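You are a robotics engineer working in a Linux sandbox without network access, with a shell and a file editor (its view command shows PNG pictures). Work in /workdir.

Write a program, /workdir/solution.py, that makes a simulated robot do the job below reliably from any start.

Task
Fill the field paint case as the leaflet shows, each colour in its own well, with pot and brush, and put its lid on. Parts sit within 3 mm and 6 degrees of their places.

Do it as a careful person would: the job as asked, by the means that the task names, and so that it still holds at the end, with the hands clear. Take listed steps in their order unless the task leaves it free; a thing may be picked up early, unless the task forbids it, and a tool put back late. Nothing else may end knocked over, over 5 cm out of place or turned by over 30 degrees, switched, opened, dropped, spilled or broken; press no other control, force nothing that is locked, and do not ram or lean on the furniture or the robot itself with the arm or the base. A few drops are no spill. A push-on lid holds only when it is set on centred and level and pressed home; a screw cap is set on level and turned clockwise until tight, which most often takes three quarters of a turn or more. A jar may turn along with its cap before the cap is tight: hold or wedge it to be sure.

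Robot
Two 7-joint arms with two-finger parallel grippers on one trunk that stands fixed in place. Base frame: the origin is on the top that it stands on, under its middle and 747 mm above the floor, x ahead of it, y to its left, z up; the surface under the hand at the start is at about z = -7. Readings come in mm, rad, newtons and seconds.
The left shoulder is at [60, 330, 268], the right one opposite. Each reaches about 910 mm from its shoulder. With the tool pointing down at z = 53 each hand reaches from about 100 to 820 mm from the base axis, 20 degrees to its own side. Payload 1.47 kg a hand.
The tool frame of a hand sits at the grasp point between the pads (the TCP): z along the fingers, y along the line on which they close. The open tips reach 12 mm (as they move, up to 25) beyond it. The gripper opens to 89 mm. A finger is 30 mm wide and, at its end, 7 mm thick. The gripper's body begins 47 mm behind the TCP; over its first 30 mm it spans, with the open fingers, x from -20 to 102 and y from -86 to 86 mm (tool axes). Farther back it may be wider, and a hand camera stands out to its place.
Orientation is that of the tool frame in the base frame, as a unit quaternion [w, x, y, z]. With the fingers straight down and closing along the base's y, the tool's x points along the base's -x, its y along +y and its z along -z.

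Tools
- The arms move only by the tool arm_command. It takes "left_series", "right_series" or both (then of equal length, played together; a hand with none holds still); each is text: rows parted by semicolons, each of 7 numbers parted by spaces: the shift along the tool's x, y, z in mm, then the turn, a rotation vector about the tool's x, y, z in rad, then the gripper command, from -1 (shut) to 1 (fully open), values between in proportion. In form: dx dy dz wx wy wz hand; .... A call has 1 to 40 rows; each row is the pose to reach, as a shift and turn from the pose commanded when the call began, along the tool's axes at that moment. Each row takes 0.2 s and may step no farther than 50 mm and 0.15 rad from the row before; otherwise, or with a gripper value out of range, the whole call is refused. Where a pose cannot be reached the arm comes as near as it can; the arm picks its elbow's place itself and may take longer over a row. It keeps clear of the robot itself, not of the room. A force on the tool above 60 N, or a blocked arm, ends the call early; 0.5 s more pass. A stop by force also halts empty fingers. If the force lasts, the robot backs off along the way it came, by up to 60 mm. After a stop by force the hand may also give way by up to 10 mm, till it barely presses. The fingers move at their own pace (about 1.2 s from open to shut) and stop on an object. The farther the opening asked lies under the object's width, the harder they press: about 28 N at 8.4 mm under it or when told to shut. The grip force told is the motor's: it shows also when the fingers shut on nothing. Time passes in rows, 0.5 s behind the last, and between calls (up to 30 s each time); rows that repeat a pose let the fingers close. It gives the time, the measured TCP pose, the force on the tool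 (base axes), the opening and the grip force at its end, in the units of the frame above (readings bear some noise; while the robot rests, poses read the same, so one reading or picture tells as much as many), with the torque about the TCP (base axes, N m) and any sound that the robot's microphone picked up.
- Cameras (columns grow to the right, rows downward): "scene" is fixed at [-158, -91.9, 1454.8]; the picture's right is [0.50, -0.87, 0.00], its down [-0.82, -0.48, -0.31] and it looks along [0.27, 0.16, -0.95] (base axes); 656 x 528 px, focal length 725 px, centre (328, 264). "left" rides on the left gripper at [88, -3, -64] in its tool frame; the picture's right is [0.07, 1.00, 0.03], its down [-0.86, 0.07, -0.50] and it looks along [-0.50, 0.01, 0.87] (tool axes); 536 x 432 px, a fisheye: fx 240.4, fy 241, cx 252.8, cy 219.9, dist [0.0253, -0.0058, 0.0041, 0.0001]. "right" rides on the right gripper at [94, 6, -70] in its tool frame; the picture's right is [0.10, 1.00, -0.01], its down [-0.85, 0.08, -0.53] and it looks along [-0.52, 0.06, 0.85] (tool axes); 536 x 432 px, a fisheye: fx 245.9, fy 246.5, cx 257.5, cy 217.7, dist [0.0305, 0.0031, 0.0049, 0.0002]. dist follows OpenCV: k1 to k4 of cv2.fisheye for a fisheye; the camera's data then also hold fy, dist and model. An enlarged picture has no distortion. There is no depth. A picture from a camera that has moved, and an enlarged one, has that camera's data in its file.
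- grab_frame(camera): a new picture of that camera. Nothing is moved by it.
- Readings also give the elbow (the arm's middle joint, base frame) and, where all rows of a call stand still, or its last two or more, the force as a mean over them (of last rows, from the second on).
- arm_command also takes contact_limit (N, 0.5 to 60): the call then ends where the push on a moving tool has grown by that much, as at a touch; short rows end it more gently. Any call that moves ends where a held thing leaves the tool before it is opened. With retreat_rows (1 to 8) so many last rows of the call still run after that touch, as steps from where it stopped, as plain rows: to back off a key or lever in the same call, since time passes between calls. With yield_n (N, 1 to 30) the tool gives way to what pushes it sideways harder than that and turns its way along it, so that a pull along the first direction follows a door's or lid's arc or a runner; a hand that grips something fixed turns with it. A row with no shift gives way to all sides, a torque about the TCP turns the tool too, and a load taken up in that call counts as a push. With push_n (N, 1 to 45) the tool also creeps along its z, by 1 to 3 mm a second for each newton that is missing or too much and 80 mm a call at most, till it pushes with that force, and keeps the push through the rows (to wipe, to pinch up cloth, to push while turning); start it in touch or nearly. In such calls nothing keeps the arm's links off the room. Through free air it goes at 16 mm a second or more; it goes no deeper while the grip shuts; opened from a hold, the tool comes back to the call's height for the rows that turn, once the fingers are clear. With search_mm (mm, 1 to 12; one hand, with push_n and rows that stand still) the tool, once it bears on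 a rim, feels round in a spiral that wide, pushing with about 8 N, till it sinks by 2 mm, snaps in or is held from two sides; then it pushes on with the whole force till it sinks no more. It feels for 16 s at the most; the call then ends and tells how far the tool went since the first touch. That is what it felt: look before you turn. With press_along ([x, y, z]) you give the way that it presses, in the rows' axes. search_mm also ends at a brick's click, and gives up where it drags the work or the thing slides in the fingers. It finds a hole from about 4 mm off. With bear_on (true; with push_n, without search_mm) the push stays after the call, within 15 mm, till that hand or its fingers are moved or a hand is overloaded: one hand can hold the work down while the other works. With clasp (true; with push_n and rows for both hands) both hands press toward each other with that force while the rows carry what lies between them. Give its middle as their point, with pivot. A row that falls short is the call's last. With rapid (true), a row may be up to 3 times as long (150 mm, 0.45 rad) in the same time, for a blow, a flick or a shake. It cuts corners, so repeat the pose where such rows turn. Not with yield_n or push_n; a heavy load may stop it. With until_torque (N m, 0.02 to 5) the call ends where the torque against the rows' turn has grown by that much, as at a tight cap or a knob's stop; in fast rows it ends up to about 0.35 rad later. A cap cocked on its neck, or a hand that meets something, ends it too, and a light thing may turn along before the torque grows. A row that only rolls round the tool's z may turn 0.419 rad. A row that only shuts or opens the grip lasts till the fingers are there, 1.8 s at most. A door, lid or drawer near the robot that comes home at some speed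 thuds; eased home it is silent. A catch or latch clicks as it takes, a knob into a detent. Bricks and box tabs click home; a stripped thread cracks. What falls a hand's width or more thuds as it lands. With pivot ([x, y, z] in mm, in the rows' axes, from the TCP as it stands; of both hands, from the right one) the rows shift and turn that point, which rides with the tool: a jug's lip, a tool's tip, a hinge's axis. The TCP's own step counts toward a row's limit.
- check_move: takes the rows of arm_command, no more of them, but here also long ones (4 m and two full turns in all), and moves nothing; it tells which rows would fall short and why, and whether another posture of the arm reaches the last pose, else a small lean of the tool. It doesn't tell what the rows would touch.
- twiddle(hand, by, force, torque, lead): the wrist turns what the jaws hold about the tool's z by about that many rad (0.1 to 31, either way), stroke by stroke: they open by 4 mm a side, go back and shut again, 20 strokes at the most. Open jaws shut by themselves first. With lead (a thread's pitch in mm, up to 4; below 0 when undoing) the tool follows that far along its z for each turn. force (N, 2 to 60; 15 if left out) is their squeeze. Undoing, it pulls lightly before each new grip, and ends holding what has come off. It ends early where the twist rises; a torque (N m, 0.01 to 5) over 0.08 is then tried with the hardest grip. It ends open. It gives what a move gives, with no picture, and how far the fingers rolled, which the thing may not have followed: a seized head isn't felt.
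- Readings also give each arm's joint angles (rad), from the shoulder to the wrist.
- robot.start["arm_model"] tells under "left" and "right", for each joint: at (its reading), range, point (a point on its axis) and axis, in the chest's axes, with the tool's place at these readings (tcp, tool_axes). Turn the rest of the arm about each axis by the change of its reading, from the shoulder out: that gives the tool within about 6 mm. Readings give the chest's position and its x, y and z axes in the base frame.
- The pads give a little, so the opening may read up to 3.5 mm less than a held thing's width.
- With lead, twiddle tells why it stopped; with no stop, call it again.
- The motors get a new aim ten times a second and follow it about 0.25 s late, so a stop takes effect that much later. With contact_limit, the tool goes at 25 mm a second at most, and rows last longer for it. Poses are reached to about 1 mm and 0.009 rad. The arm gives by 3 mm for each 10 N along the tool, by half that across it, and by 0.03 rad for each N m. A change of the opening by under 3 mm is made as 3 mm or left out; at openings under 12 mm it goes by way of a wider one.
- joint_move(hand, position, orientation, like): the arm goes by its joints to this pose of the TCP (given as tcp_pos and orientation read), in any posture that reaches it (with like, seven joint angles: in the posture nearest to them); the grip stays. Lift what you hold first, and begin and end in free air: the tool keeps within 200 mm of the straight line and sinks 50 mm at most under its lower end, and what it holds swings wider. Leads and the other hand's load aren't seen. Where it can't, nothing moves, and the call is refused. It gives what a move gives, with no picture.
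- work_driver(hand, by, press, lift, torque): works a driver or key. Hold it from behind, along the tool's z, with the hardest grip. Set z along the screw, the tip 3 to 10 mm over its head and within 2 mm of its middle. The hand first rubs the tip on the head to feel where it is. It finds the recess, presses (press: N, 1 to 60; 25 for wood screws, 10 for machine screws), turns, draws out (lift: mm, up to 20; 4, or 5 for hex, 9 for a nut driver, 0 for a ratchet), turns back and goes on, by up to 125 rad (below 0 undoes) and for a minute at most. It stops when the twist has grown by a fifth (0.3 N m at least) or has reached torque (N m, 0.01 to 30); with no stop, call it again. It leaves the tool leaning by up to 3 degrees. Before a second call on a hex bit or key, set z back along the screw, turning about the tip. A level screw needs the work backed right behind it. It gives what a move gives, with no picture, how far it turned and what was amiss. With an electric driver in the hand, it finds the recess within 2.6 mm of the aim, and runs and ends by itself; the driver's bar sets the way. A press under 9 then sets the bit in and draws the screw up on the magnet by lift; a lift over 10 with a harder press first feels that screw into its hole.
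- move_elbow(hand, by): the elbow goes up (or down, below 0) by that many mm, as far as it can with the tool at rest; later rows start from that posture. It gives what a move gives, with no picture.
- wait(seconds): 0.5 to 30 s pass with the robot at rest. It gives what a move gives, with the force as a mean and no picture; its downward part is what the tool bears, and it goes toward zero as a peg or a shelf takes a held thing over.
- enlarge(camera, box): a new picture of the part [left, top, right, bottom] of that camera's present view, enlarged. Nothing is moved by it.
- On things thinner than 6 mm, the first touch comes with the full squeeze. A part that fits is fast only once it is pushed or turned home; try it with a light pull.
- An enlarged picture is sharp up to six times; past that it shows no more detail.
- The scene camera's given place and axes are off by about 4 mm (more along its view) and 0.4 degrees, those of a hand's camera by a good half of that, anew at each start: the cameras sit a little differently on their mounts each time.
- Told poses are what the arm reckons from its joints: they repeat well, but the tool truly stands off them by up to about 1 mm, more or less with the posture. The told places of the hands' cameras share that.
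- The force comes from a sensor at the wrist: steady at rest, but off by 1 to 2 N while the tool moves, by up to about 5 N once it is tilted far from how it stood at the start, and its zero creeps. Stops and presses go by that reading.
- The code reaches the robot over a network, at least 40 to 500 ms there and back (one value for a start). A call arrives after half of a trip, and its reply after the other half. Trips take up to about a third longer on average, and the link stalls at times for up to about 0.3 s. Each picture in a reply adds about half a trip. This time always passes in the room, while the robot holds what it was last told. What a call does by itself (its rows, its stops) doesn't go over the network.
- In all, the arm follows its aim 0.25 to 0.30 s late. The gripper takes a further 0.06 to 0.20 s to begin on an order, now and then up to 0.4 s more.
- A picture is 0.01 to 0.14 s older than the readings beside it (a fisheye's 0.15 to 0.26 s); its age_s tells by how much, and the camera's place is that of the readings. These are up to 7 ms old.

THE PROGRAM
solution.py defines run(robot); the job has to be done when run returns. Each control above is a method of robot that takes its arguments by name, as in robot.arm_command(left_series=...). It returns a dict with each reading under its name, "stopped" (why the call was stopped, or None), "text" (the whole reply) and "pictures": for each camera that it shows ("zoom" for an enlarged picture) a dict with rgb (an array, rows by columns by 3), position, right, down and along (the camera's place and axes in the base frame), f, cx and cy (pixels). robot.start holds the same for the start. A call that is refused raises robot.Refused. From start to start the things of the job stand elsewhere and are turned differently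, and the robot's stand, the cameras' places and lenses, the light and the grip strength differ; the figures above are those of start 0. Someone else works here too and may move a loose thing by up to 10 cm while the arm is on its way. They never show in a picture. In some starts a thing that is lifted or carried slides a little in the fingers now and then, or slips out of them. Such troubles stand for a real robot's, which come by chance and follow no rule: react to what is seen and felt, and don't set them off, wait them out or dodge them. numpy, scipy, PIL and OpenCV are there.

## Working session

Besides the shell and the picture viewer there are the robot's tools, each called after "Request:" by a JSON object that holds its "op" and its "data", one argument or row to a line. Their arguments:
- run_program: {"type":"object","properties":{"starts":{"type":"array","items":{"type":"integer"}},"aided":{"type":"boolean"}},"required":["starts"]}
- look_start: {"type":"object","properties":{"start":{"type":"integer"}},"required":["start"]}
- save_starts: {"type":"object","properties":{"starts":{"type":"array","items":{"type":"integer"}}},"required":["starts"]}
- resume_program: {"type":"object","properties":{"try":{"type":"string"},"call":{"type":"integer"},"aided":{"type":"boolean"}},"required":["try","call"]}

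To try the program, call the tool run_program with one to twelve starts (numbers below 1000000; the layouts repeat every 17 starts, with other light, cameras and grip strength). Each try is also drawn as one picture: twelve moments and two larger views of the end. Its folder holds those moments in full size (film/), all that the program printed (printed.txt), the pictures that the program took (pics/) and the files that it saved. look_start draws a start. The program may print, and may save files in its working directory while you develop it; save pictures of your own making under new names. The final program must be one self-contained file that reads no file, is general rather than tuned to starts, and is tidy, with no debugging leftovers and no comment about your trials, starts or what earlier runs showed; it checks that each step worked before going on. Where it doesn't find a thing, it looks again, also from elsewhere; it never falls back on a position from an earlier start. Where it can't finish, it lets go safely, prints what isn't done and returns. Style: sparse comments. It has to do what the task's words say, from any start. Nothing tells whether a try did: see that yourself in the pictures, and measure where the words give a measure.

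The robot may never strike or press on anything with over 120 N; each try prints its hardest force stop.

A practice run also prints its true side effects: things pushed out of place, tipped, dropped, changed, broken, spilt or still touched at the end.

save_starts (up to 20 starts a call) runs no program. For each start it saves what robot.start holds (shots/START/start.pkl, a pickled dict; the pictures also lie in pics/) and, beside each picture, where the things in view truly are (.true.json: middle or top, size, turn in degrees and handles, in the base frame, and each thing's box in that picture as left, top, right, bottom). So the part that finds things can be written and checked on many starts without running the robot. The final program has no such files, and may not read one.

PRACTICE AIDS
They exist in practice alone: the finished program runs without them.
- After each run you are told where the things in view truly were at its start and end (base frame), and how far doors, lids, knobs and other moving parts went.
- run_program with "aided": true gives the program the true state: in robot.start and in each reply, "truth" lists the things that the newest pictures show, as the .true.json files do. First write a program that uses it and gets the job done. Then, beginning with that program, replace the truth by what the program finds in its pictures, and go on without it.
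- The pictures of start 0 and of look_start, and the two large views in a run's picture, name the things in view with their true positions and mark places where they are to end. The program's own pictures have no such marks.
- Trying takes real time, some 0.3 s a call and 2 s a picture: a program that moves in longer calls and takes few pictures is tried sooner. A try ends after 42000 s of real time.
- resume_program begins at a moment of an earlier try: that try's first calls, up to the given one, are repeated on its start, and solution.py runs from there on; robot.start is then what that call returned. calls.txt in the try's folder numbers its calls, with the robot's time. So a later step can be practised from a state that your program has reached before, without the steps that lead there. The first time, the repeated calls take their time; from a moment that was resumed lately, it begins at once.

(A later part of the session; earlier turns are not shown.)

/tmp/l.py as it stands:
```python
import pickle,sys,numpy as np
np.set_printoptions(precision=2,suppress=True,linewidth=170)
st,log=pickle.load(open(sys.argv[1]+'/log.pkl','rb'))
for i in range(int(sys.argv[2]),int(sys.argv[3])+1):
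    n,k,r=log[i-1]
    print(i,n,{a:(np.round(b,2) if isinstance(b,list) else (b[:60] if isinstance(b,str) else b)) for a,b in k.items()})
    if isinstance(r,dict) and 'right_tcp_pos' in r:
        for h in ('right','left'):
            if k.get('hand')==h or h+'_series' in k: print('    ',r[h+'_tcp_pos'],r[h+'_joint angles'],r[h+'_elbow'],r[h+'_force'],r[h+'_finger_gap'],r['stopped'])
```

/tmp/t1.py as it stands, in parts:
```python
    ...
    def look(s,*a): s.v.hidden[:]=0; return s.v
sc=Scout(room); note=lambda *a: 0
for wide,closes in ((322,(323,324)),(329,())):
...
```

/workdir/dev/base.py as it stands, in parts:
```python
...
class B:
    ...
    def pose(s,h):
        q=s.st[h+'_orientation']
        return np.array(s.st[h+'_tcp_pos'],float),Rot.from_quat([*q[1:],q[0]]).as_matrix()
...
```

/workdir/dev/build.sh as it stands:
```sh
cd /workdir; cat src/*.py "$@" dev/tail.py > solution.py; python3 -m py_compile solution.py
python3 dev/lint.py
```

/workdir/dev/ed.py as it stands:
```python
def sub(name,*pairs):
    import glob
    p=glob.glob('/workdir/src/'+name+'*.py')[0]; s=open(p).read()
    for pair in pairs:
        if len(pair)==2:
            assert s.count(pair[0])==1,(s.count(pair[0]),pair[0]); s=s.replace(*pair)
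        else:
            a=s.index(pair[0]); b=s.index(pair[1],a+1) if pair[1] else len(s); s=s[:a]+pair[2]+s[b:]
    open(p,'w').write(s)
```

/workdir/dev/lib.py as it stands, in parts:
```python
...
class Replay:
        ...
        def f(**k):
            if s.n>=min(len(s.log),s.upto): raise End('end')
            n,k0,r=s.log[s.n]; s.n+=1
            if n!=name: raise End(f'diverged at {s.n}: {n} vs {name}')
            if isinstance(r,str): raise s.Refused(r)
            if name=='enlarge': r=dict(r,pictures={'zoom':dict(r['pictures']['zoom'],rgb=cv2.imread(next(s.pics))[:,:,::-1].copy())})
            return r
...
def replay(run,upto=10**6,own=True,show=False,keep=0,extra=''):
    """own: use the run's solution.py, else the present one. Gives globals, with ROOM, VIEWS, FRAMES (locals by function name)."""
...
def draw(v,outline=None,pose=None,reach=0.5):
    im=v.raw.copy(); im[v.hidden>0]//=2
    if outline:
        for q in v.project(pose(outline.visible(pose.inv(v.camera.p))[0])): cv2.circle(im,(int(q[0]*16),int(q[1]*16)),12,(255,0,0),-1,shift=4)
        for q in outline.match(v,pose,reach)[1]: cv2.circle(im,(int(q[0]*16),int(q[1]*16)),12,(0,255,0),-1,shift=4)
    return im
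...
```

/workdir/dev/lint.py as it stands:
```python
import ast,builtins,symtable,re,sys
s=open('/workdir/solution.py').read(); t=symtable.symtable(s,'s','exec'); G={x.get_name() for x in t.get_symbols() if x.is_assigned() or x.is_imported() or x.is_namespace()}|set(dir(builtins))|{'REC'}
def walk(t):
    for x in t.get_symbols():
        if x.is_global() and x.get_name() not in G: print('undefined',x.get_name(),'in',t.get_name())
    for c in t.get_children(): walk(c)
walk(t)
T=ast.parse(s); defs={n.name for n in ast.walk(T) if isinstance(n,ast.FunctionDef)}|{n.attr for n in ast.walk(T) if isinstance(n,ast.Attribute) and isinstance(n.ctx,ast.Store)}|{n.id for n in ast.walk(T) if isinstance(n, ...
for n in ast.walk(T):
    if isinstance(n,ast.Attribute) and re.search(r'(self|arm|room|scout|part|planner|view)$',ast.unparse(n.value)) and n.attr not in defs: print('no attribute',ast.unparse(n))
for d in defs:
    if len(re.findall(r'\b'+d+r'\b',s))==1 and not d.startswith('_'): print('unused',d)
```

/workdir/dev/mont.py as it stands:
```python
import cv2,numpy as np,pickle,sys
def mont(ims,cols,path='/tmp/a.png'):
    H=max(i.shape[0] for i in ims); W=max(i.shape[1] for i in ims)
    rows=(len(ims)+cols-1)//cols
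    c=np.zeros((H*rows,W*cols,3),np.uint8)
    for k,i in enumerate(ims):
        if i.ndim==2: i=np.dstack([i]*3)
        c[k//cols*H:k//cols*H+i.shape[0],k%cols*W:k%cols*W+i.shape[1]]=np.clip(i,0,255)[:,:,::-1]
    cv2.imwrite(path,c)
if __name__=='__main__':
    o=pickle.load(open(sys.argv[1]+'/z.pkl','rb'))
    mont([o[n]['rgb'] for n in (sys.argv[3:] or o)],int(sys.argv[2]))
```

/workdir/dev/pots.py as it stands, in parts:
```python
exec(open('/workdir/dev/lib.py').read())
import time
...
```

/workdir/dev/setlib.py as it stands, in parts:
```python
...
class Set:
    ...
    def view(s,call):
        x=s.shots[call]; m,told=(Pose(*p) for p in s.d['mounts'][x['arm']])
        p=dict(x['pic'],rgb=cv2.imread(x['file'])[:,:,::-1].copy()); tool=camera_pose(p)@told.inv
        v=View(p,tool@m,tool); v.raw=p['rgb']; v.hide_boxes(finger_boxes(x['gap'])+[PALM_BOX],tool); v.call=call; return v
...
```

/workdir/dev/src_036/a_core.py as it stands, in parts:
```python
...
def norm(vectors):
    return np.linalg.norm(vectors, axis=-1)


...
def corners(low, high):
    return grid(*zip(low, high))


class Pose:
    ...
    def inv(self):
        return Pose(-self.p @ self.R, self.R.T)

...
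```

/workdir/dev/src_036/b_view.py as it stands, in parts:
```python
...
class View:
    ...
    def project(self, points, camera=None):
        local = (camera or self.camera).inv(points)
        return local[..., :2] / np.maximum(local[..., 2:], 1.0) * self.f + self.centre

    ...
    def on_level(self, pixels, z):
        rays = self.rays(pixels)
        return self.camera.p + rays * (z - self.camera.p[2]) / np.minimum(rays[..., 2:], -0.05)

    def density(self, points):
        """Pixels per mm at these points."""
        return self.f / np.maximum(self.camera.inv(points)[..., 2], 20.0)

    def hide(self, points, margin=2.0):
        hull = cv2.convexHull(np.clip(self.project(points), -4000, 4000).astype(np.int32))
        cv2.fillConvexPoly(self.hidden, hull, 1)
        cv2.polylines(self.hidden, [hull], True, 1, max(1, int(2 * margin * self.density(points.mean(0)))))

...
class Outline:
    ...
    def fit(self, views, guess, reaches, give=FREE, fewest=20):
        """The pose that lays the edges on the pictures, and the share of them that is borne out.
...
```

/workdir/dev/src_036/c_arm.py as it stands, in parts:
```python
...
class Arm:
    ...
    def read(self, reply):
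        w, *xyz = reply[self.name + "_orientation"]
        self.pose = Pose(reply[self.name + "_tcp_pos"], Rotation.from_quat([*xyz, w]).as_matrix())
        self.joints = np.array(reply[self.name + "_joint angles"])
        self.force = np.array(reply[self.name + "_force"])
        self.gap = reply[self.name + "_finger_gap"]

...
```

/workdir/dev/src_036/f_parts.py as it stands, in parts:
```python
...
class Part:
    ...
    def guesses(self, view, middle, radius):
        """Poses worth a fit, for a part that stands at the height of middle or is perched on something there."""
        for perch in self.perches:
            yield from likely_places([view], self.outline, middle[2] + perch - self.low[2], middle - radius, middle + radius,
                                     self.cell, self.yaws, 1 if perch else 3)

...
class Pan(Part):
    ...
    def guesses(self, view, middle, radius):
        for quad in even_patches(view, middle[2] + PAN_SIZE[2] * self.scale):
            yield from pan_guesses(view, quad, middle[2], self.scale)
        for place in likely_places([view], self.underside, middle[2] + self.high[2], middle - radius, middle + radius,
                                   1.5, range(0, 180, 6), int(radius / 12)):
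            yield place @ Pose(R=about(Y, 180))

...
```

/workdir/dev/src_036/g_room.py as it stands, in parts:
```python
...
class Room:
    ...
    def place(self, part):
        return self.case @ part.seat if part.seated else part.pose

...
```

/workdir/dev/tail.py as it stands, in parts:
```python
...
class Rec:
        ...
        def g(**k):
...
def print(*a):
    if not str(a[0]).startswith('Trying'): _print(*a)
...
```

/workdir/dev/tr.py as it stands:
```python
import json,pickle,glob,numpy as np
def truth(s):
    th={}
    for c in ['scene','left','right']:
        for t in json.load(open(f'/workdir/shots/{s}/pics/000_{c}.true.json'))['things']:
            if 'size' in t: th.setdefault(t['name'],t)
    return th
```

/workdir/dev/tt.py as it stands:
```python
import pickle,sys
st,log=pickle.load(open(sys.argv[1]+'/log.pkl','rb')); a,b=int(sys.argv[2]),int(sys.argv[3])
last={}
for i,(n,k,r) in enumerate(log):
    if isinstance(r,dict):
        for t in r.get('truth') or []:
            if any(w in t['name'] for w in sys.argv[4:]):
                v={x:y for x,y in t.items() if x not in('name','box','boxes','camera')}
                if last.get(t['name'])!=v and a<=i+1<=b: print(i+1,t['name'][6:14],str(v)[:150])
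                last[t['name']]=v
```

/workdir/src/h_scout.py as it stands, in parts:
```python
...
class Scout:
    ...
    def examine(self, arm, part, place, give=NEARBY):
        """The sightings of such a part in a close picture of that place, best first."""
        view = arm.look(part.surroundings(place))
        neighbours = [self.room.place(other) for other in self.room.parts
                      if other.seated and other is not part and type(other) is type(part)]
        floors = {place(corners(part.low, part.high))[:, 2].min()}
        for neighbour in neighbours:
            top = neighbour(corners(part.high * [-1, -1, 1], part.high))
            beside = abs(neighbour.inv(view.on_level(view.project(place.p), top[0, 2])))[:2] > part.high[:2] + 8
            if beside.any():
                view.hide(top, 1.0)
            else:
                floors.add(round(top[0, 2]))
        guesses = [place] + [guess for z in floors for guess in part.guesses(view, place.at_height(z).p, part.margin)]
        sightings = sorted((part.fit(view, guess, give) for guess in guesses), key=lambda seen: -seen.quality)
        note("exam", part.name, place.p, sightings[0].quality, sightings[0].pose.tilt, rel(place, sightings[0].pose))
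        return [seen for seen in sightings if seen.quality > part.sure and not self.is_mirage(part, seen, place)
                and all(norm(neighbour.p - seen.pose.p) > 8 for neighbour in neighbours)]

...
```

```bash
cd /workdir; cat > /tmp/t2.py <<'E'
exec(open('/workdir/dev/lib.py').read())
G=replay('runs/037_start5',395,own=True,keep=320)
room=G['ROOM']; V=G['VIEWS']; part=room.parts[4]
ims=[]
for c in (322,323,324,329,393,394):
    v=V[c]; v.hidden[:]=0
    for z in (2,13,22):
        fits=sorted([(part.fit(v,g),g) for g in part.guesses(v,np.array([342,13,z]),12)],key=lambda s:-s[0].quality)
        fits=[f for f in fits if norm(v.project(f[0].pose.p)-v.project(np.array([342,13,38])))/v.density(f[0].pose.p)<9 and f[0].pose.tilt>20]
        print(c,z,[(s.pose.p.round(),round(s.pose.tilt),round(s.quality,2),round(g.tilt)) for s,g in fits[:3]])
        if fits and c in (322,324,394): ims.append(draw(v,part.outline,fits[0][0].pose))
mont(ims,3)
E
python3 /tmp/t2.py 2>&1 | cut -c1-250 | tail -30
```

```text
Trying again: forced drop of pan 5
end
322 2 [(array([341.,  13.,  20.]), 94, np.float64(0.47), 90), (array([340.,  12.,  19.]), 92, np.float64(0.46), 90), (array([340.,  14.,  19.]), 87, np.float64(0.4), 90)]
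322 13 [(array([344.,  14.,  33.]), 102, np.float64(0.54), 90), (array([344.,  14.,  33.]), 101, np.float64(0.53), 90), (array([342.,  13.,  33.]), 89, np.float64(0.51), 90)]
322 22 [(array([344.,  14.,  42.]), 95, np.float64(0.72), 90), (array([344.,  14.,  42.]), 95, np.float64(0.72), 90), (array([345.,   9.,  28.]), 170, np.float64(0.57), 180)]
323 2 [(array([347.,  15.,  18.]), 88, np.float64(0.38), 90), (array([339.,  12.,  19.]), 88, np.float64(0.38), 90), (array([340.,  14.,  19.]), 88, np.float64(0.29), 90)]
323 13 [(array([348.,  14.,  29.]), 88, np.float64(0.43), 90), (array([339.,  14.,  30.]), 88, np.float64(0.35), 90), (array([339.,  14.,  30.]), 89, np.float64(0.35), 90)]
323 22 [(array([344.,  14.,  40.]), 96, np.float64(0.66), 90), (array([344.,  14.,  40.]), 96, np.float64(0.65), 90), (array([344.,   9.,  27.]), 170, np.float64(0.53), 180)]
324 2 [(array([339.,  12.,  19.]), 87, np.float64(0.36), 90), (array([339.,  12.,  19.]), 87, np.float64(0.36), 90), (array([341.,  15.,  19.]), 86, np.float64(0.29), 90)]
324 13 [(array([342.,  14.,  31.]), 94, np.float64(0.41), 90), (array([342.,  14.,  31.]), 94, np.float64(0.41), 90), (array([338.,  14.,  30.]), 91, np.float64(0.35), 90)]
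324 22 [(array([344.,  14.,  40.]), 97, np.float64(0.65), 90), (array([344.,  14.,  40.]), 97, np.float64(0.64), 90), (array([344.,   9.,  27.]), 170, np.float64(0.53), 180)]
329 2 [(array([344.,  12.,  19.]), 91, np.float64(0.45), 90), (array([344.,  12.,  19.]), 91, np.float64(0.45), 90), (array([345.,  16.,  18.]), 89, np.float64(0.37), 90)]
329 13 [(array([343.,  13.,  29.]), 90, np.float64(0.44), 90), (array([343.,  13.,  29.]), 90, np.float64(0.44), 90), (array([346.,  15.,  31.]), 80, np.float64(0.23), 90)]
329 22 [(array([340.,   8.,  29.]), 79, np.float64(0.61), 63), (array([341.,  14.,  39.]), 87, np.float64(0.59), 90), (array([340.,   8.,  30.]), 78, np.float64(0.59), 62)]
393 2 [(array([348.,  12.,  19.]), 91, np.float64(0.42), 90), (array([348.,  12.,  19.]), 91, np.float64(0.42), 90), (array([346.,  12.,  18.]), 86, np.float64(0.39), 90)]
393 13 [(array([343.,  13.,  33.]), 87, np.float64(0.74), 90), (array([343.,  13.,  33.]), 87, np.float64(0.74), 90), (array([344.,  13.,  28.]), 86, np.float64(0.54), 90)]
393 22 [(array([342.,  14.,  35.]), 88, np.float64(0.8), 89), (array([342.,  14.,  38.]), 90, np.float64(0.8), 90), (array([342.,  14.,  35.]), 88, np.float64(0.8), 90)]
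394 2 [(array([347.,  12.,  19.]), 86, np.float64(0.49), 90), (array([347.,  12.,  19.]), 86, np.float64(0.49), 90), (array([348.,  12.,  19.]), 92, np.float64(0.43), 90)]
394 13 [(array([343.,  13.,  33.]), 87, np.float64(0.72), 90), (array([343.,  13.,  33.]), 87, np.float64(0.72), 90), (array([344.,  13.,  28.]), 86, np.float64(0.56), 90)]
394 22 [(array([342.,  14.,  38.]), 90, np.float64(0.8), 90), (array([342.,  14.,  35.]), 88, np.float64(0.8), 90), (array([342.,  14.,  38.]), 90, np.float64(0.8), 90)]
```

```bash
cd /workdir; sed -i 's/note=lambda \*a: 0/note=print/' /tmp/t1.py; python3 /tmp/t1.py 2>&1 | cut -c1-250 | head -20
```

```text
Trying again: forced drop of pan 5
end
322 rough [330.3    5.35  18.29] 92 0.64
exam pan 5 [330.3    5.35  18.29] 0.4020618556701031 14.510709906583317 [  25.1   -8.    -7.5 -106.    -3.7    1.1]
    323 []
exam pan 5 [330.3    5.35  18.29] 0.38016528925619836 7.851554618444744 [ -2.8  10.4  35.4  -0.4 119.3 131. ]
    324 []
322 rough [343.31  14.25  26.06] 101 0.43
exam pan 5 [343.31  14.25  26.06] 0.4329896907216495 3.787793180860006 [ 32.3  -5.8   5.7 -98.8  -7.    6. ]
    323 []
exam pan 5 [343.31  14.25  26.06] 0.4017857142857143 19.491927126448505 [  32.6   -5.6    7.1 -118.8  -10.6    7.5]
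    324 []
322 rough [343.63  14.29  26.65] 102 0.43
exam pan 5 [343.63  14.29  26.65] 0.4132231404958678 36.11457193381119 [  30.9    4.7   57.  -136.5  -12.2    8.6]
    323 []
exam pan 5 [343.63  14.29  26.65] 0.4017857142857143 19.780674594524697 [  32.5   -5.8    7.6 -120.2  -10.2    7. ]
    324 []
322 rough [340.41  13.63  21.99] 88 0.4
exam pan 5 [340.41  13.63  21.99] 0.4017857142857143 3.3648008910015013 [-31.1  -9.5  -3.  -84.8  -3.3  -0.5]
    323 []
```

```bash
cd /workdir; python3 - <<'E'
exec(open('/workdir/dev/ed.py').read())
sub('h',("""        floors = {place(""","""        guesses = [place] + [guess""","""        tops = [neighbour(corners(part.high * [-1, -1, 1], part.high)) for neighbour in neighbours]
        floors = [place(corners(part.low, part.high))[:, 2].min()]
        spots = [neighbour.inv(view.on_level(view.project(place.p), tops[0][0, 2])) for neighbour in neighbours]
        perched = any((abs(spot) < part.high + 4).all() for spot in spots)
        if perched:
            floors.append(tops[0][0, 2])
        else:
            for top in tops:
                view.hide(top, 1.0)
"""))
E
sed -n '/def examine/,/def is_mirage/p' src/h_scout.py; python3 /tmp/t1.py 2>&1 | cut -c1-250 | head -14
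```

```text
    def examine(self, arm, part, place, give=NEARBY):
        """The sightings of such a part in a close picture of that place, best first."""
        view = arm.look(part.surroundings(place))
        neighbours = [self.room.place(other) for other in self.room.parts
                      if other.seated and other is not part and type(other) is type(part)]
        tops = [neighbour(corners(part.high * [-1, -1, 1], part.high)) for neighbour in neighbours]
        floors = [place(corners(part.low, part.high))[:, 2].min()]
        spots = [neighbour.inv(view.on_level(view.project(place.p), tops[0][0, 2])) for neighbour in neighbours]
        perched = any((abs(spot) < part.high + 4).all() for spot in spots)
        if perched:
            floors.append(tops[0][0, 2])
        else:
            for top in tops:
                view.hide(top, 1.0)
        guesses = [place] + [guess for z in floors for guess in part.guesses(view, place.at_height(z).p, part.margin)]
        sightings = sorted((part.fit(view, guess, give) for guess in guesses), key=lambda seen: -seen.quality)
        note("exam", part.name, place.p, sightings[0].quality, sightings[0].pose.tilt, rel(place, sightings[0].pose))
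        return [seen for seen in sightings if seen.quality > part.sure and not self.is_mirage(part, seen, place)
                and all(norm(neighbour.p - seen.pose.p) > 8 for neighbour in neighbours)]

    def is_mirage(self, part, seen, expected):
Trying again: forced drop of pan 5
end
322 rough [330.3    5.35  18.29] 92 0.64
exam pan 5 [330.3    5.35  18.29] 0.7321428571428571 3.065062205179337 [-28.5  -4.6  -8.1 -94.4   2.1  -5.2]
    323 []
exam pan 5 [330.3    5.35  18.29] 0.7678571428571429 6.512555016074566 [-56.   -4.1  -9.6   7.  125.9 117.5]
    324 []
322 rough [343.31  14.25  26.06] 101 0.43
exam pan 5 [343.31  14.25  26.06] 0.7321428571428571 2.7282822814092094 [ -20.1  -10.1    7.7    6.5 -139.  -109.9]
    323 [(array([343.65,  14.21,  40.03]), 96, np.float64(0.66)), (array([343.66,  14.21,  40.05]), 96, np.float64(0.66))]
exam pan 5 [343.31  14.25  26.06] 0.8125 7.532225326972759 [ -47.5  -14.2    7.6 -106.2   -0.8   -1.5]
    324 [(array([343.9 ,  14.17,  40.21]), 97, np.float64(0.67)), (array([343.89,  14.17,  40.21]), 97, np.float64(0.67))]
322 rough [343.63  14.29  26.65] 102 0.43
exam pan 5 [343.63  14.29  26.65] 0.7321428571428571 2.483943279800139 [ -20.1  -10.3    8.2    6.5 -139.6 -109. ]
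```

```bash
cd /workdir; python3 - <<'E'
exec(open('/workdir/dev/ed.py').read())
sub('h',("""        tops = [neighbour(corners""","""        guesses = [place] + [guess""","""        floors = [place(corners(part.low, part.high))[:, 2].min()]
        top = (self.room.case @ part.seat)(part.high)[2]
        perch = view.on_level(view.project(place.p), top)
        if any((abs(neighbour.inv(perch)) < part.high + 4).all() for neighbour in neighbours):
            floors.append(top)
        else:
            for neighbour in neighbours:
                view.hide(neighbour(corners(part.high * [-1, -1, 1], part.high)), 1.0)
"""))
E
python3 /tmp/t1.py 2>&1 | cut -c1-250 | head -12 | tail -5; sh dev/build.sh dev/exp7.py
```

```text
322 rough [343.31  14.25  26.06] 101 0.43
exam pan 5 [343.31  14.25  26.06] 0.7321428571428571 2.7282822814092094 [ -20.1  -10.1    7.7    6.5 -139.  -109.9]
    323 [(array([343.65,  14.21,  40.03]), 96, np.float64(0.66)), (array([343.65,  14.21,  40.03]), 96, np.float64(0.66))]
exam pan 5 [343.31  14.25  26.06] 0.8125 7.532225326972759 [ -47.5  -14.2    7.6 -106.2   -0.8   -1.5]
    324 [(array([343.91,  14.17,  40.22]), 97, np.float64(0.67)), (array([343.87,  14.17,  40.2 ]), 97, np.float64(0.66))]
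```

Request:
{"op": "run_program", "data": {
  "starts": [5,12,1,9],
  "aided": true
}}

```text
start 5: the program ran to its end; ended at 1508 s after 1335 calls; force stops 0; side effects: none; picture: runs/038_start5/film.png
truly, at the start (base frame, mm): large yellow paint pan middle [264.0, 305.0, 11.0], turned -152.0 degrees; large orange paint pan middle [297.0, 218.0, 11.0], turned -67.0 degrees; large red paint pan middle [117.0, 101.0, 0.0], turned 67.0 degrees; large pink paint pan middle [198.0, -206.0, 0.0], turned 164.0 degrees; large purple paint pan middle [348.0, 212.0, 11.0], turned 167.0 degrees; large blue paint pan middle [163.0, 179.0, 0.0], turned 122.0 degrees; large teal paint pan middle [318.0, -373.0, 11.0], turned 41.0 degrees; large green paint pan middle [103.0, -229.0, 0.0], turned 116.0 degrees; large beige paint pan middle [191.0, -117.0, 0.0], turned 173.0 degrees; large brown paint pan middle [178.0, 251.0, 11.0], turned -153.0 degrees; large grey paint pan middle [336.0, -231.0, 11.0], turned -111.0 degrees; large black paint pan middle [336.0, -275.0, 11.0], turned -98.0 degrees; steel water pot middle [387.0, 311.0, 15.0], turned 26.0 degrees; red travel brush middle [426.0, 118.0, 14.0], turned 111.0 degrees; paint case lid middle [463.0, -286.0, 20.0], turned 103.0 degrees; paint work board middle [369.0, -42.0, 5.0], turned -83.0 degrees
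truly, at the end (base frame, mm): large yellow paint pan middle [331.0, 88.0, 16.0], turned -83.0 degrees; large orange paint pan middle [334.0, 61.0, 16.0], turned -83.0 degrees; large red paint pan middle [337.0, 34.0, 16.0], turned 97.0 degrees; large pink paint pan middle [340.0, 7.0, 16.0], turned 97.0 degrees; large purple paint pan middle [343.0, -19.0, 16.0], turned -83.0 degrees; large blue paint pan middle [346.0, -46.0, 16.0], turned 97.0 degrees; large teal paint pan middle [280.0, 82.0, 16.0], turned 97.0 degrees; large green paint pan middle [284.0, 55.0, 16.0], turned 97.0 degrees; large beige paint pan middle [287.0, 28.0, 16.0], turned -84.0 degrees; large brown paint pan middle [290.0, 2.0, 16.0], turned -84.0 degrees; large grey paint pan middle [292.0, -25.0, 16.0], turned -83.0 degrees; large black paint pan middle [296.0, -52.0, 16.0], turned -83.0 degrees; steel water pot middle [326.0, -99.0, 20.0], turned -69.0 degrees; red travel brush middle [246.0, 11.0, 16.0], turned -83.0 degrees; paint case lid middle [301.0, -16.0, 41.0], turned 97.0 degrees; teal t-shirt middle [325.0, 557.0, 24.0], its own corners (two of the hem, then the upper outer ends) [[246.0, 568.0, -4.0], [318.0, 527.0, -1.0], [323.0, 471.0, -5.0], [260.0, 639.0, -5.0]], the middle of its top edge [426.0, 544.0, 3.0], 18% lying open
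Done: the case is filled and its lid is on.
real 1383 s, cpu 120 s, 276 MB

start 12: the program ran to its end; ended at 883 s after 1009 calls; force stops 0; side effects: none; picture: runs/038_start12/film.png
truly, at the start (base frame, mm): large yellow paint pan middle [304.0, -396.0, 7.0], turned -125.0 degrees; large orange paint pan middle [187.0, -324.0, -4.0], turned -153.0 degrees; large red paint pan middle [319.0, 166.0, 7.0], turned -106.0 degrees; large pink paint pan middle [166.0, 269.0, 7.0], turned 140.0 degrees; large purple paint pan middle [257.0, -340.0, 7.0], turned 121.0 degrees; large blue paint pan middle [104.0, 58.0, -4.0], turned -11.0 degrees; large teal paint pan middle [273.0, -280.0, 7.0], turned 44.0 degrees; large green paint pan middle [173.0, 198.0, 7.0], turned 1.0 degrees; large beige paint pan middle [168.0, -146.0, -4.0], turned -175.0 degrees; large brown paint pan middle [275.0, -225.0, 7.0], turned 88.0 degrees; large grey paint pan middle [255.0, 137.0, 7.0], turned 66.0 degrees; large black paint pan middle [294.0, 255.0, 7.0], turned 47.0 degrees; steel water pot middle [389.0, 177.0, 11.0], turned 98.0 degrees; red travel brush middle [388.0, 75.0, 12.0], turned -80.0 degrees; paint case lid middle [439.0, -308.0, 15.0], turned 110.0 degrees; paint work board middle [347.0, -69.0, 1.0], turned -80.0 degrees
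truly, at the end (base frame, mm): large yellow paint pan middle [302.0, 53.0, 11.0], turned -80.0 degrees; large orange paint pan middle [307.0, 27.0, 11.0], turned -80.0 degrees; large red paint pan middle [311.0, 2.0, 11.0], turned 101.0 degrees; large pink paint pan middle [316.0, -24.0, 11.0], turned 100.0 degrees; large purple paint pan middle [320.0, -49.0, 11.0], turned 100.0 degrees; large blue paint pan middle [325.0, -75.0, 11.0], turned -80.0 degrees; large teal paint pan middle [254.0, 44.0, 11.0], turned 100.0 degrees; large green paint pan middle [259.0, 18.0, 11.0], turned -79.0 degrees; large beige paint pan middle [263.0, -7.0, 11.0], turned 101.0 degrees; large brown paint pan middle [254.0, -67.0, 15.0], turned 71.0 degrees; large grey paint pan middle [255.0, 137.0, 7.0], turned 66.0 degrees; large black paint pan middle [294.0, 255.0, 7.0], turned 47.0 degrees; steel water pot middle [389.0, 177.0, 11.0], turned 98.0 degrees; red travel brush middle [388.0, 75.0, 12.0], turned -80.0 degrees; paint case lid middle [439.0, -308.0, 15.0], turned 110.0 degrees; field paint case middle [280.0, -48.0, 14.0], turned -80.0 degrees
Stopping: experiment ends at pan 10
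Not done. Not in place: pan 10, pan 11, pan 12, brush, pot, lid
real 894 s, cpu 116 s, 276 MB

start 1: the program ran to its end; ended at 1045 s after 985 calls; force stops 0; side effects: none; picture: runs/038_start1/film.png
truly, at the start (base frame, mm): large yellow paint pan middle [305.0, 667.0, 7.0], turned 85.0 degrees; large orange paint pan middle [97.0, 122.0, 2.0], turned -118.0 degrees; large red paint pan middle [198.0, -51.0, 13.0], turned -71.0 degrees; large pink paint pan middle [286.0, 15.0, 13.0], turned 97.0 degrees; large purple paint pan middle [250.0, 134.0, 13.0], turned 126.0 degrees; large blue paint pan middle [362.0, 630.0, 13.0], turned 10.0 degrees; large teal paint pan middle [137.0, 482.0, 2.0], turned 35.0 degrees; large green paint pan middle [266.0, 522.0, 13.0], turned 5.0 degrees; large beige paint pan middle [331.0, 493.0, 13.0], turned 39.0 degrees; large brown paint pan middle [249.0, 683.0, 7.0], turned 72.0 degrees; large grey paint pan middle [141.0, 28.0, 2.0], turned -73.0 degrees; large black paint pan middle [249.0, -85.0, 13.0], turned 15.0 degrees; steel water pot middle [459.0, 550.0, 17.0], turned 59.0 degrees; red travel brush middle [441.0, 396.0, 14.0], turned 102.0 degrees; paint case lid middle [404.0, 31.0, 22.0], turned 92.0 degrees; paint case leaflet middle [622.0, 248.0, 129.0], turned -94.0 degrees
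truly, at the end (base frame, mm): large yellow paint pan middle [341.0, 408.0, 17.0], turned 85.0 degrees; large orange paint pan middle [338.0, 381.0, 17.0], turned -95.0 degrees; large red paint pan middle [336.0, 353.0, 17.0], turned 85.0 degrees; large pink paint pan middle [334.0, 327.0, 17.0], turned -95.0 degrees; large purple paint pan middle [331.0, 300.0, 17.0], turned 85.0 degrees; large blue paint pan middle [329.0, 273.0, 17.0], turned -95.0 degrees; large teal paint pan middle [290.0, 412.0, 17.0], turned 85.0 degrees; large green paint pan middle [287.0, 385.0, 17.0], turned 85.0 degrees; large beige paint pan middle [285.0, 358.0, 17.0], turned 85.0 degrees; large brown paint pan middle [283.0, 331.0, 17.0], turned -95.0 degrees; large grey paint pan middle [281.0, 304.0, 17.0], turned -95.0 degrees; large black paint pan middle [278.0, 277.0, 17.0], turned 86.0 degrees; steel water pot middle [299.0, 225.0, 22.0], turned -53.0 degrees; red travel brush middle [243.0, 349.0, 17.0], turned -95.0 degrees; paint case lid middle [290.0, 312.0, 43.0], turned 85.0 degrees; teal t-shirt middle [422.0, 863.0, 26.0], its own corners (two of the hem, then the upper outer ends) [[346.0, 889.0, -2.0], [409.0, 835.0, 1.0], [404.0, 779.0, -3.0], [374.0, 956.0, -3.0]], the middle of its top edge [518.0, 831.0, 5.0], 18% lying open
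Done: the case is filled and its lid is on.
real 1043 s, cpu 76 s, 283 MB

start 9: the program ran to its end; ended at 1267 s after 1128 calls; force stops 0; side effects: none; picture: runs/038_start9/film.png
truly, at the start (base frame, mm): large yellow paint pan middle [295.0, 202.0, 8.0], turned 98.0 degrees; large orange paint pan middle [62.0, -177.0, -2.0], turned 11.0 degrees; large red paint pan middle [64.0, 110.0, -2.0], turned 108.0 degrees; large pink paint pan middle [199.0, -242.0, 8.0], turned -58.0 degrees; large purple paint pan middle [236.0, 178.0, 8.0], turned 178.0 degrees; large blue paint pan middle [244.0, 387.0, -2.0], turned -71.0 degrees; large teal paint pan middle [228.0, -296.0, 8.0], turned 100.0 degrees; large green paint pan middle [123.0, -183.0, -2.0], turned -142.0 degrees; large beige paint pan middle [154.0, 50.0, -2.0], turned 159.0 degrees; large brown paint pan middle [247.0, -193.0, 8.0], turned -177.0 degrees; large grey paint pan middle [338.0, 236.0, 8.0], turned 30.0 degrees; large black paint pan middle [360.0, 294.0, 8.0], turned -19.0 degrees; steel water pot middle [464.0, 291.0, 12.0], turned 141.0 degrees; red travel brush middle [410.0, 112.0, 13.0], turned 88.0 degrees; paint case lid middle [392.0, -278.0, 17.0], turned 94.0 degrees; paint case leaflet middle [610.0, -33.0, 124.0], turned -92.0 degrees
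truly, at the end (base frame, mm): large yellow paint pan middle [326.0, 114.0, 13.0], turned 88.0 degrees; large orange paint pan middle [325.0, 87.0, 13.0], turned 87.0 degrees; large red paint pan middle [324.0, 61.0, 13.0], turned 87.0 degrees; large pink paint pan middle [323.0, 35.0, 13.0], turned -93.0 degrees; large purple paint pan middle [321.0, 8.0, 13.0], turned 87.0 degrees; large blue paint pan middle [321.0, -18.0, 13.0], turned 87.0 degrees; large teal paint pan middle [277.0, 115.0, 13.0], turned 88.0 degrees; large green paint pan middle [276.0, 89.0, 13.0], turned -92.0 degrees; large beige paint pan middle [274.0, 63.0, 13.0], turned 88.0 degrees; large brown paint pan middle [273.0, 37.0, 13.0], turned -93.0 degrees; large grey paint pan middle [272.0, 10.0, 13.0], turned -93.0 degrees; large black paint pan middle [270.0, -16.0, 13.0], turned -93.0 degrees; steel water pot middle [294.0, -66.0, 17.0], turned 116.0 degrees; red travel brush middle [233.0, 51.0, 12.0], turned -92.0 degrees; paint case lid middle [281.0, 19.0, 37.0], turned 88.0 degrees; teal t-shirt middle [392.0, 576.0, 22.0], its own corners (two of the hem, then the upper outer ends) [[316.0, 601.0, -7.0], [380.0, 548.0, -4.0], [376.0, 492.0, -7.0], [341.0, 668.0, -7.0]], the middle of its top edge [489.0, 548.0, 1.0], 18% lying open
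Done: the case is filled and its lid is on.
real 1211 s, cpu 80 s, 300 MB
```

```bash
cd /workdir; for s in 5 1 9; do echo == $s; grep -c FORCED runs/038_start$s/notes.txt; grep "TROUBLE" runs/038_start$s/notes.txt | grep -v "forced" | cut -c1-120; done; n=$(grep -n "FORCED DROP pan 10" runs/038_start12/notes.txt | cut -d: -f1); tail -n +$n runs/038_start12/notes.txt | cut -c1-150 | head -50; python3 dev/tt.py runs/038_start12 600 1009 brown | tail -2
```

```text
== 5
6
== 1
5
#399 t411 TROUBLE the pan 5 did not go in
#591 t609 TROUBLE the pan 10 is not where it was
#623 t640 TROUBLE stopped in row 20 (left hand): the held thing left the tool; the commanded pose is now the measured on
== 9
8
#294 t298 TROUBLE the pan 3 is not where it was
#658 t727 FORCED DROP pan 10 [271.65 -51.62  72.06]
#659 t728 TROUBLE forced drop of pan 10
#674 t749 exam pan 10 [251.19 -69.44  12.25] 0.80 10.11 [-1.1  0.5  0.3  4.5 12.4 -0. ]
#675 t749 exam pan 10 [256.15  29.98  11.16] 0.82 4.28 [ -0.7   1.3 -37.4   1.8 -88.9   2.7]
#676 t749 exam pan 10 [312.57  -8.47  13.27] 0.82 0.23 [ 17.1  -0.1  32.5   1.5 -65.7   0.6]
#677 t749 exam pan 10 [308.79  11.91  14.35] 0.82 0.77 [  -2.1    0.1  -15.7 -109.4    1.   142. ]
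#678 t749 exam pan 10 [243.72 -36.97   5.91] 0.60 7.66 [  -4.2  -32.6   -5.5 -144.6   91.    33.8]
#679 t749 exam pan 10 [235.33  10.6    6.48] 0.31 5.24 [ -26.8  -45.4   -2.2  122.1 -125.8  -12. ]
#684 t764 cross pan 10 0.80 0.91 [253.18 -67.65  15.12] 0.92 True
#684 t764 no stand right 8.87
#684 t764 TROUBLE the right arm cannot make room
#713 t766 CHECK right hand would fall short: row 1 (row 1: the arm would meet the robot's body; short by 20.0 mm and 0.227 rad; another posture of the
#713 t766 TROUBLE the right arm cannot make room
#741 t776 TROUBLE the right arm cannot make room
#765 t786 TROUBLE the right arm cannot make room
#794 t795 CHECK right hand would fall short: row 1 (row 1: the arm would meet the robot's body; short by 20.0 mm and 0.227 rad; another posture of the
#794 t795 TROUBLE the right arm cannot make room
#822 t805 TROUBLE the right arm cannot make room
#846 t815 TROUBLE the right arm cannot make room
#875 t824 CHECK right hand would fall short: row 1 (row 1: the arm would meet the robot's body; short by 20.0 mm and 0.227 rad; another posture of the
#875 t824 TROUBLE the right arm cannot make room
#903 t835 TROUBLE the right arm cannot make room
#927 t845 TROUBLE the right arm cannot make room
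#956 t854 CHECK right hand would fall short: row 1 (row 1: the arm would meet the robot's body; short by 20.0 mm and 0.227 rad; another posture of the
#956 t854 TROUBLE the right arm cannot make room
#984 t864 TROUBLE the right arm cannot make room
#1008 t874 TROUBLE the right arm cannot make room
655 brown pa {'centre': [275.0, -225.0, 42.0], 'size': [20.0, 32.0, 12.0], 'yaw': 88.0, 'tilt': 0, 'foot_top_z': [36.0, 48.0]}
658 brown pa {'centre': [254.0, -67.0, 15.0], 'size': [20.0, 32.0, 12.0], 'yaw': 71.0, 'tilt': 0, 'foot_top_z': [9.0, 21.0]}
```

```bash
cd /workdir; cat src/c_arm.py; python3 dev/l.py runs/038_start12 679 716 | cut -c1-260
```

```text
# ---------------------------------------------------------------- the arms

def camera_pose(picture):
    axes = np.array([picture["right"], picture["down"], picture["along"]], float).T
    return Pose(picture["position"], Rotation.from_matrix(axes).as_matrix())


class Arm:
    def __init__(self, robot, name):
        self.robot, self.name = robot, name
        model, chest = robot.start["arm_model"][name], np.array(robot.start["chest position"])
        self.rest, self.limits = np.array(model["at"]), np.array(model["range"])
        self.pivots, self.axes = np.array(model["point"]) + chest, unit(np.array(model["axis"]))
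        self.shoulder, self.sense = self.pivots[0], np.sign(self.axes[0, 2])
        self.read(robot.start)
        self.rest_pose = self.aim = self.pose
        self.opening, self.parked, self.way_back = FULL_GAP, False, []
        self.part = self.held = self.width = None
        self.overreach = 0.0
        self.lens = robot.start["pictures"][name]
        self.told_mount = self.mount = self.pose.inv @ camera_pose(self.lens)

    def read(self, reply):
        w, *xyz = reply[self.name + "_orientation"]
        self.pose = Pose(reply[self.name + "_tcp_pos"], Rotation.from_quat([*xyz, w]).as_matrix())
        self.joints = np.array(reply[self.name + "_joint angles"])
        self.force = np.array(reply[self.name + "_force"])
        self.gap = reply[self.name + "_finger_gap"]

    def forward(self, joints):
        """Tool pose, joint pivots and joint axes at these angles."""
        frame, pivots, axes = Pose(), [], []
        for pivot, axis, angle in zip(self.pivots, self.axes, joints - self.rest):
            pivots.append(frame(pivot))
            axes.append(frame.R @ axis)
            R = turn(axis * angle)
            frame = frame @ Pose(pivot - R @ pivot, R)
        return frame @ self.rest_pose, np.array(pivots), np.array(axes)

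    def outward(self, point):
        """The tool's yaw that keeps the wrist mid-range, with the camera away from the shoulder."""
        return bearing(point - self.shoulder) + 180

    def solve(self, goal, margin=0.03):
        """Joint angles for this tool pose with the elbow up, or None."""
        heading = bearing(goal.backed(250).p - self.shoulder)
        roll = wrap(heading + 180 - goal.yaw)
        joints = np.array([self.sense * np.radians(heading), 0, 0, 2.3, 0, 0.85, self.sense * np.radians(roll)])
        moving = [0, 1, 3, 4, 5, 6]
        for _ in range(25):
            pose, pivots, axes = self.forward(joints)
            miss = np.r_[(goal.p - pose.p) / 300, turn_vector(goal.R @ pose.R.T)]
            if norm(miss) < 1e-3:
                joints[6] = np.radians(wrap(np.degrees(joints[6])))
                inside = (joints > self.limits[:, 0] + margin) & (joints < self.limits[:, 1] - margin)
                return joints if inside.all() and abs(joints[6]) < 2.85 and joints[3] > 0.5 else None
            slopes = np.c_[np.cross(axes, pose.p - pivots) / 300, axes][moving].T
            change = np.linalg.solve(slopes.T @ slopes + 1e-3 * np.eye(6), slopes.T @ miss)
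            joints[moving] += change / max(1.0, abs(change).max() / 0.5)
        return None

    def series(self, path, opening=None):
        grip = np.clip(2 * (opening or self.opening) / FULL_GAP - 1, -1, 1)
        rows = [self.aim.inv @ pose for pose in path]
        text = ";".join(" ".join(f"{v:.5f}" for v in (*row.p, *turn_vector(row.R), grip)) for row in rows)
        return {self.name + "_series": text}

    def play(self, path, **options):
        """Run these rows; tells whether a contact limit ended them."""
        for first in range(0, len(path), 40):
            rows = path[first:first + 40]
            reply = self.robot.arm_command(**self.series(rows), **options)
            self.read(reply)
            stopped = reply["stopped"]
            if stopped and "row's line" in stopped:
                line = [self.aim] + steps(self.aim, rows, 0.2, 1.0)
                self.aim = min(line, key=lambda pose: norm(pose.p - self.pose.p))
                return True
            if stopped or not self.pose.near(rows[-1], 4 + 0.7 * norm(self.force), 4):
                self.aim = self.pose
                raise Trouble(stopped or f"the {self.name} hand fell short")
            self.aim = rows[-1]
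        return False

    def move(self, *goals, mm=30.0, degrees=8.0, **options):
        return self.play(steps(self.aim, goals, mm, degrees), **options)

    def approach(self, goal):
        if self.move(goal, mm=5.0, contact_limit=7):
            raise Bump(f"the {self.name} hand met something")

    def pause(self):
        self.play([self.aim])

    def grip(self, opening):
        self.opening = float(np.clip(opening, 0, FULL_GAP))
        self.pause()

    def body(self, pose):
        """The blocks of the hand and its load."""
        hand = blocks(finger_boxes(self.gap) + HAND_BOXES, pose)
        return np.concatenate([hand, blocks(self.part.boxes, pose @ self.held)]) if self.part else hand

    def can_follow(self, path):
        """Whether the arm gets along these poses, clear of the robot itself."""
        path = path[::-1][::int(np.ceil(len(path) / 40))][::-1]
        try:
            return "fall short" not in self.robot.check_move(**self.series(path))["text"]
        except self.robot.Refused:
            return False

    def may_stand(self, pose, opening=None):
        """Whether any posture brings the tool there, clear of the robot itself."""
        return "no clear posture" not in self.robot.check_move(**self.series([pose], opening))["text"]

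    def glide(self, poses, *onward):
        """Go along these poses by rows, if the arm can and gets onward from there; tells whether it went."""
        path = steps(self.aim, poses, mm=35)
        possible = self.can_follow([*path, *onward])
        if possible:
            self.play(path)
        return possible

    def back_out(self):
        """A hand that went sideways into a narrow place leaves it the way it came."""
        way, self.way_back = self.way_back, []
        return bool(way) and self.glide(way)

    def swing(self, goal, joints):
        """Go by the joints, through free air; tells whether there was a way."""
        x, y, z, w = Rotation.from_matrix(goal.R).as_quat().tolist()
        try:
            reply = self.robot.joint_move(hand=self.name, position=goal.p.tolist(),
                                          orientation=[w, x, y, z], like=joints.tolist())
        except self.robot.Refused:
            return False
        self.read(reply)
        self.aim = goal
        if reply["stopped"] or not self.pose.near(goal, 5, 3):
            self.aim = self.pose
            raise Trouble(reply["stopped"] or f"the {self.name} hand fell short")
        return True

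    def station(self, heading, radius, z):
        """A tool pose about the shoulder; the heading counts toward the other arm."""
        place = self.shoulder * [1, 1, 0] + radius * about(Z, self.sense * heading) @ X + z * Z
        return Pose(place, about(Z, self.outward(place)) @ FINGERS_DOWN)

    def front_heading(self, pose):
        """The heading over the open table that is nearest to that of the pose."""
        return np.clip(self.sense * bearing(pose.p - self.shoulder), -60, 45)

    def viewpoint(self, target, distance, yaw, pitch, slant=18.0):
        """The tool pose whose camera has the target at this distance, slant degrees off the tool's axis."""
        R = about(Z, yaw) @ FINGERS_DOWN @ about(Y, pitch)
        return Pose(target - R @ (self.mount.p + distance * about(Y, -slant) @ Z), R)

    def fisheye(self, flat):
        radius = np.maximum(norm(flat), 1e-9)[:, None]
        angle = np.arctan(radius)
        bent = angle * (1 + sum(k * angle ** (2 * n + 2) for n, k in enumerate(self.lens["dist"])))
        return flat * bent / radius * [self.lens["f"], self.lens["fy"]] + [self.lens["cx"], self.lens["cy"]]

    def look(self, points, masked=True):
        """An enlarged picture that takes in these points, as far as the camera sees them."""
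        local = (self.pose @ self.mount).inv(points)
        flat = np.clip(local[:, :2] / np.maximum(local[:, 2:], 1.0), [-1.3, -1.1], [1.3, 0.9])
        middle = (flat.min(0) + flat.max(0)) / 2
        half = np.maximum(np.ptp(flat, axis=0) / 2, 0.2)
        return self.picture(middle - half, middle + half, masked)

    def picture(self, low, high, masked=True):
        a, b, c, d = self.fisheye(corners(low, high))
        rows, columns = self.lens["rgb"].shape[:2]
        box = max(a[0], b[0], 0), max(a[1], c[1], 0), min(c[0], d[0], columns), min(b[1], d[1], rows)
        picture = self.robot.enlarge(camera=self.name, box=[int(round(v)) for v in box])["pictures"]["zoom"]
        tool = camera_pose(picture) @ self.told_mount.inv
        view = View(picture, tool @ self.mount, tool)
        if masked:
            view.hide_boxes(finger_boxes(self.gap) + [PALM_BOX], tool)
        if masked and self.part:
            view.hide_boxes([(self.part.low, self.part.high)], tool @ self.held)
        return view


679 enlarge {'camera': 'right', 'box': array([172, 152, 267, 248])}
680 check_move {'right_series': '-14.24544 35.53549 133.69018 -0.03352 -0.41484 -0.76781 1.00'}
681 check_move {'right_series': '0.00000 0.00000 0.00000 0.00000 0.00000 0.00000 1.00000;-11.'}
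682 arm_command {'right_series': '0.00000 0.00000 0.00000 0.00000 0.00000 0.00000 1.00000;-11.'}
     [250.5, -75.8, 129.7] [-0.623, 1.243, 1.826, 2.386, -0.967, 1.67, 0.853] [310.9, -448.0, 375.1] [-0.8, -0.2, 0.1] 88.4 None
683 arm_command {'right_series': '0.00000 0.00000 0.00000 0.00000 0.00000 0.00000 1.00000'}
     [250.6, -76.2, 129.7] [-0.625, 1.243, 1.826, 2.388, -0.969, 1.67, 0.853] [311.0, -449.1, 375.0] [-0.9, -0.2, 0.0] 88.4 None
684 enlarge {'camera': 'right', 'box': array([204, 133, 300, 229])}
685 arm_command {'right_series': '0.00000 0.00000 0.00000 0.00000 0.00000 0.00000 1.00000;0.00'}
     [250.6, -76.2, 129.7] [-0.625, 1.243, 1.826, 2.388, -0.969, 1.67, 0.853] [311.0, -449.1, 375.0] [-0.8, -0.3, 0.2] 88.4 None
686 check_move {'right_series': '10.35311 2.18346 -6.06438 -0.40620 -0.00000 -1.51597 1.00000'}
687 check_move {'right_series': '12.39797 -0.14207 -6.61230 -0.51913 -0.00000 -1.93743 1.0000'}
688 check_move {'right_series': '11.05560 22.51615 -3.33646 -0.27282 0.13711 -1.54721 1.00000'}
689 check_move {'right_series': '7.55051 3.39642 -5.31343 -0.29327 -0.00000 -1.09450 1.00000'}
690 check_move {'right_series': '21.40313 18.29722 -6.10907 -0.34860 0.11163 -1.97703 1.00000'}
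691 check_move {'right_series': '13.30193 -3.14440 -6.85451 -0.63206 -0.00000 -2.35890 1.0000'}
692 check_move {'right_series': '12.66189 42.05082 2.76029 -0.13736 0.27404 -1.57000 1.00000'}
693 check_move {'right_series': '-0.04468 21.81249 -0.36214 -0.19699 0.15543 -1.11719 1.00000'}
694 check_move {'right_series': '4.51534 3.26952 -4.50015 -0.18034 -0.00000 -0.67304 1.00000'}
695 check_move {'right_series': '30.98620 36.01280 -2.14970 -0.17543 0.22300 -2.00513 1.00000'}
696 check_move {'right_series': '29.05893 9.94626 -8.16043 -0.42434 0.07768 -2.40653 1.00000'}
697 check_move {'right_series': '15.12316 60.19391 12.04060 0.00000 0.41058 -1.58423 1.00000'}
698 check_move {'right_series': '-6.41041 39.50575 7.87069 -0.09922 0.31075 -1.13403 1.00000'}
699 check_move {'right_series': '-9.81770 16.31808 2.25653 -0.12114 0.16741 -0.68704 1.00000'}
700 check_move {'right_series': '40.85603 52.46639 5.14550 0.00000 0.33383 -2.02159 1.00000'}
701 check_move {'right_series': '45.12885 22.52312 -5.93921 -0.21338 0.15506 -2.43896 1.00000'}
702 check_move {'right_series': '20.24800 83.60915 31.28905 0.20923 0.61425 -1.58923 1.00000'}
703 check_move {'right_series': '-11.35325 55.93861 19.13494 -0.00000 0.46586 -1.14498 1.0000'}
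704 check_move {'right_series': '-22.65683 28.85450 12.22391 -0.06103 0.33477 -0.69755 1.0000'}
705 check_move {'right_series': '55.54225 73.70117 21.83198 0.26647 0.49846 -2.02405 1.00000'}
706 check_move {'right_series': '61.02341 34.20406 -0.25833 0.00000 0.23185 -2.45599 1.00000'}
707 check_move {'right_series': '10.57574 -18.32948 -5.34060 -0.53734 -0.13711 -1.47633 1.000'}
708 check_move {'right_series': '-15.78406 77.14665 40.94381 0.15141 0.69786 -1.15011 1.00000'}
709 check_move {'right_series': '-33.61194 40.49787 25.09913 -0.00000 0.50205 -0.70454 1.0000'}
710 check_move {'right_series': '4.24435 -18.74482 -3.64411 -0.68661 -0.11163 -1.88646 1.0000'}
711 check_move {'right_series': '83.48509 49.27932 14.34472 0.32284 0.34523 -2.45223 1.00000'}
712 check_move {'right_series': '16.14438 -15.18290 -6.83271 -0.38800 -0.15543 -1.06601 1.000'}
713 check_move {'right_series': '-45.80210 55.52465 48.98712 0.09325 0.75271 -0.70829 1.00000'}
714 arm_command {'right_series': '0.00000 0.00000 0.00000 0.00000 0.00000 0.00000 1.00000;0.00'}
     [250.6, -76.2, 129.7] [-0.625, 1.243, 1.826, 2.388, -0.969, 1.67, 0.853] [311.0, -449.1, 375.0] [-1.0, -0.2, 0.1] 88.4 None
715 check_move {'right_series': '2.26562 -9.69124 -3.89735 0.40690 -0.00000 1.51858 1.00000'}
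716 check_move {'right_series': '0.22076 -7.36572 -3.34943 0.29397 -0.00000 1.09711 1.00000'}
```

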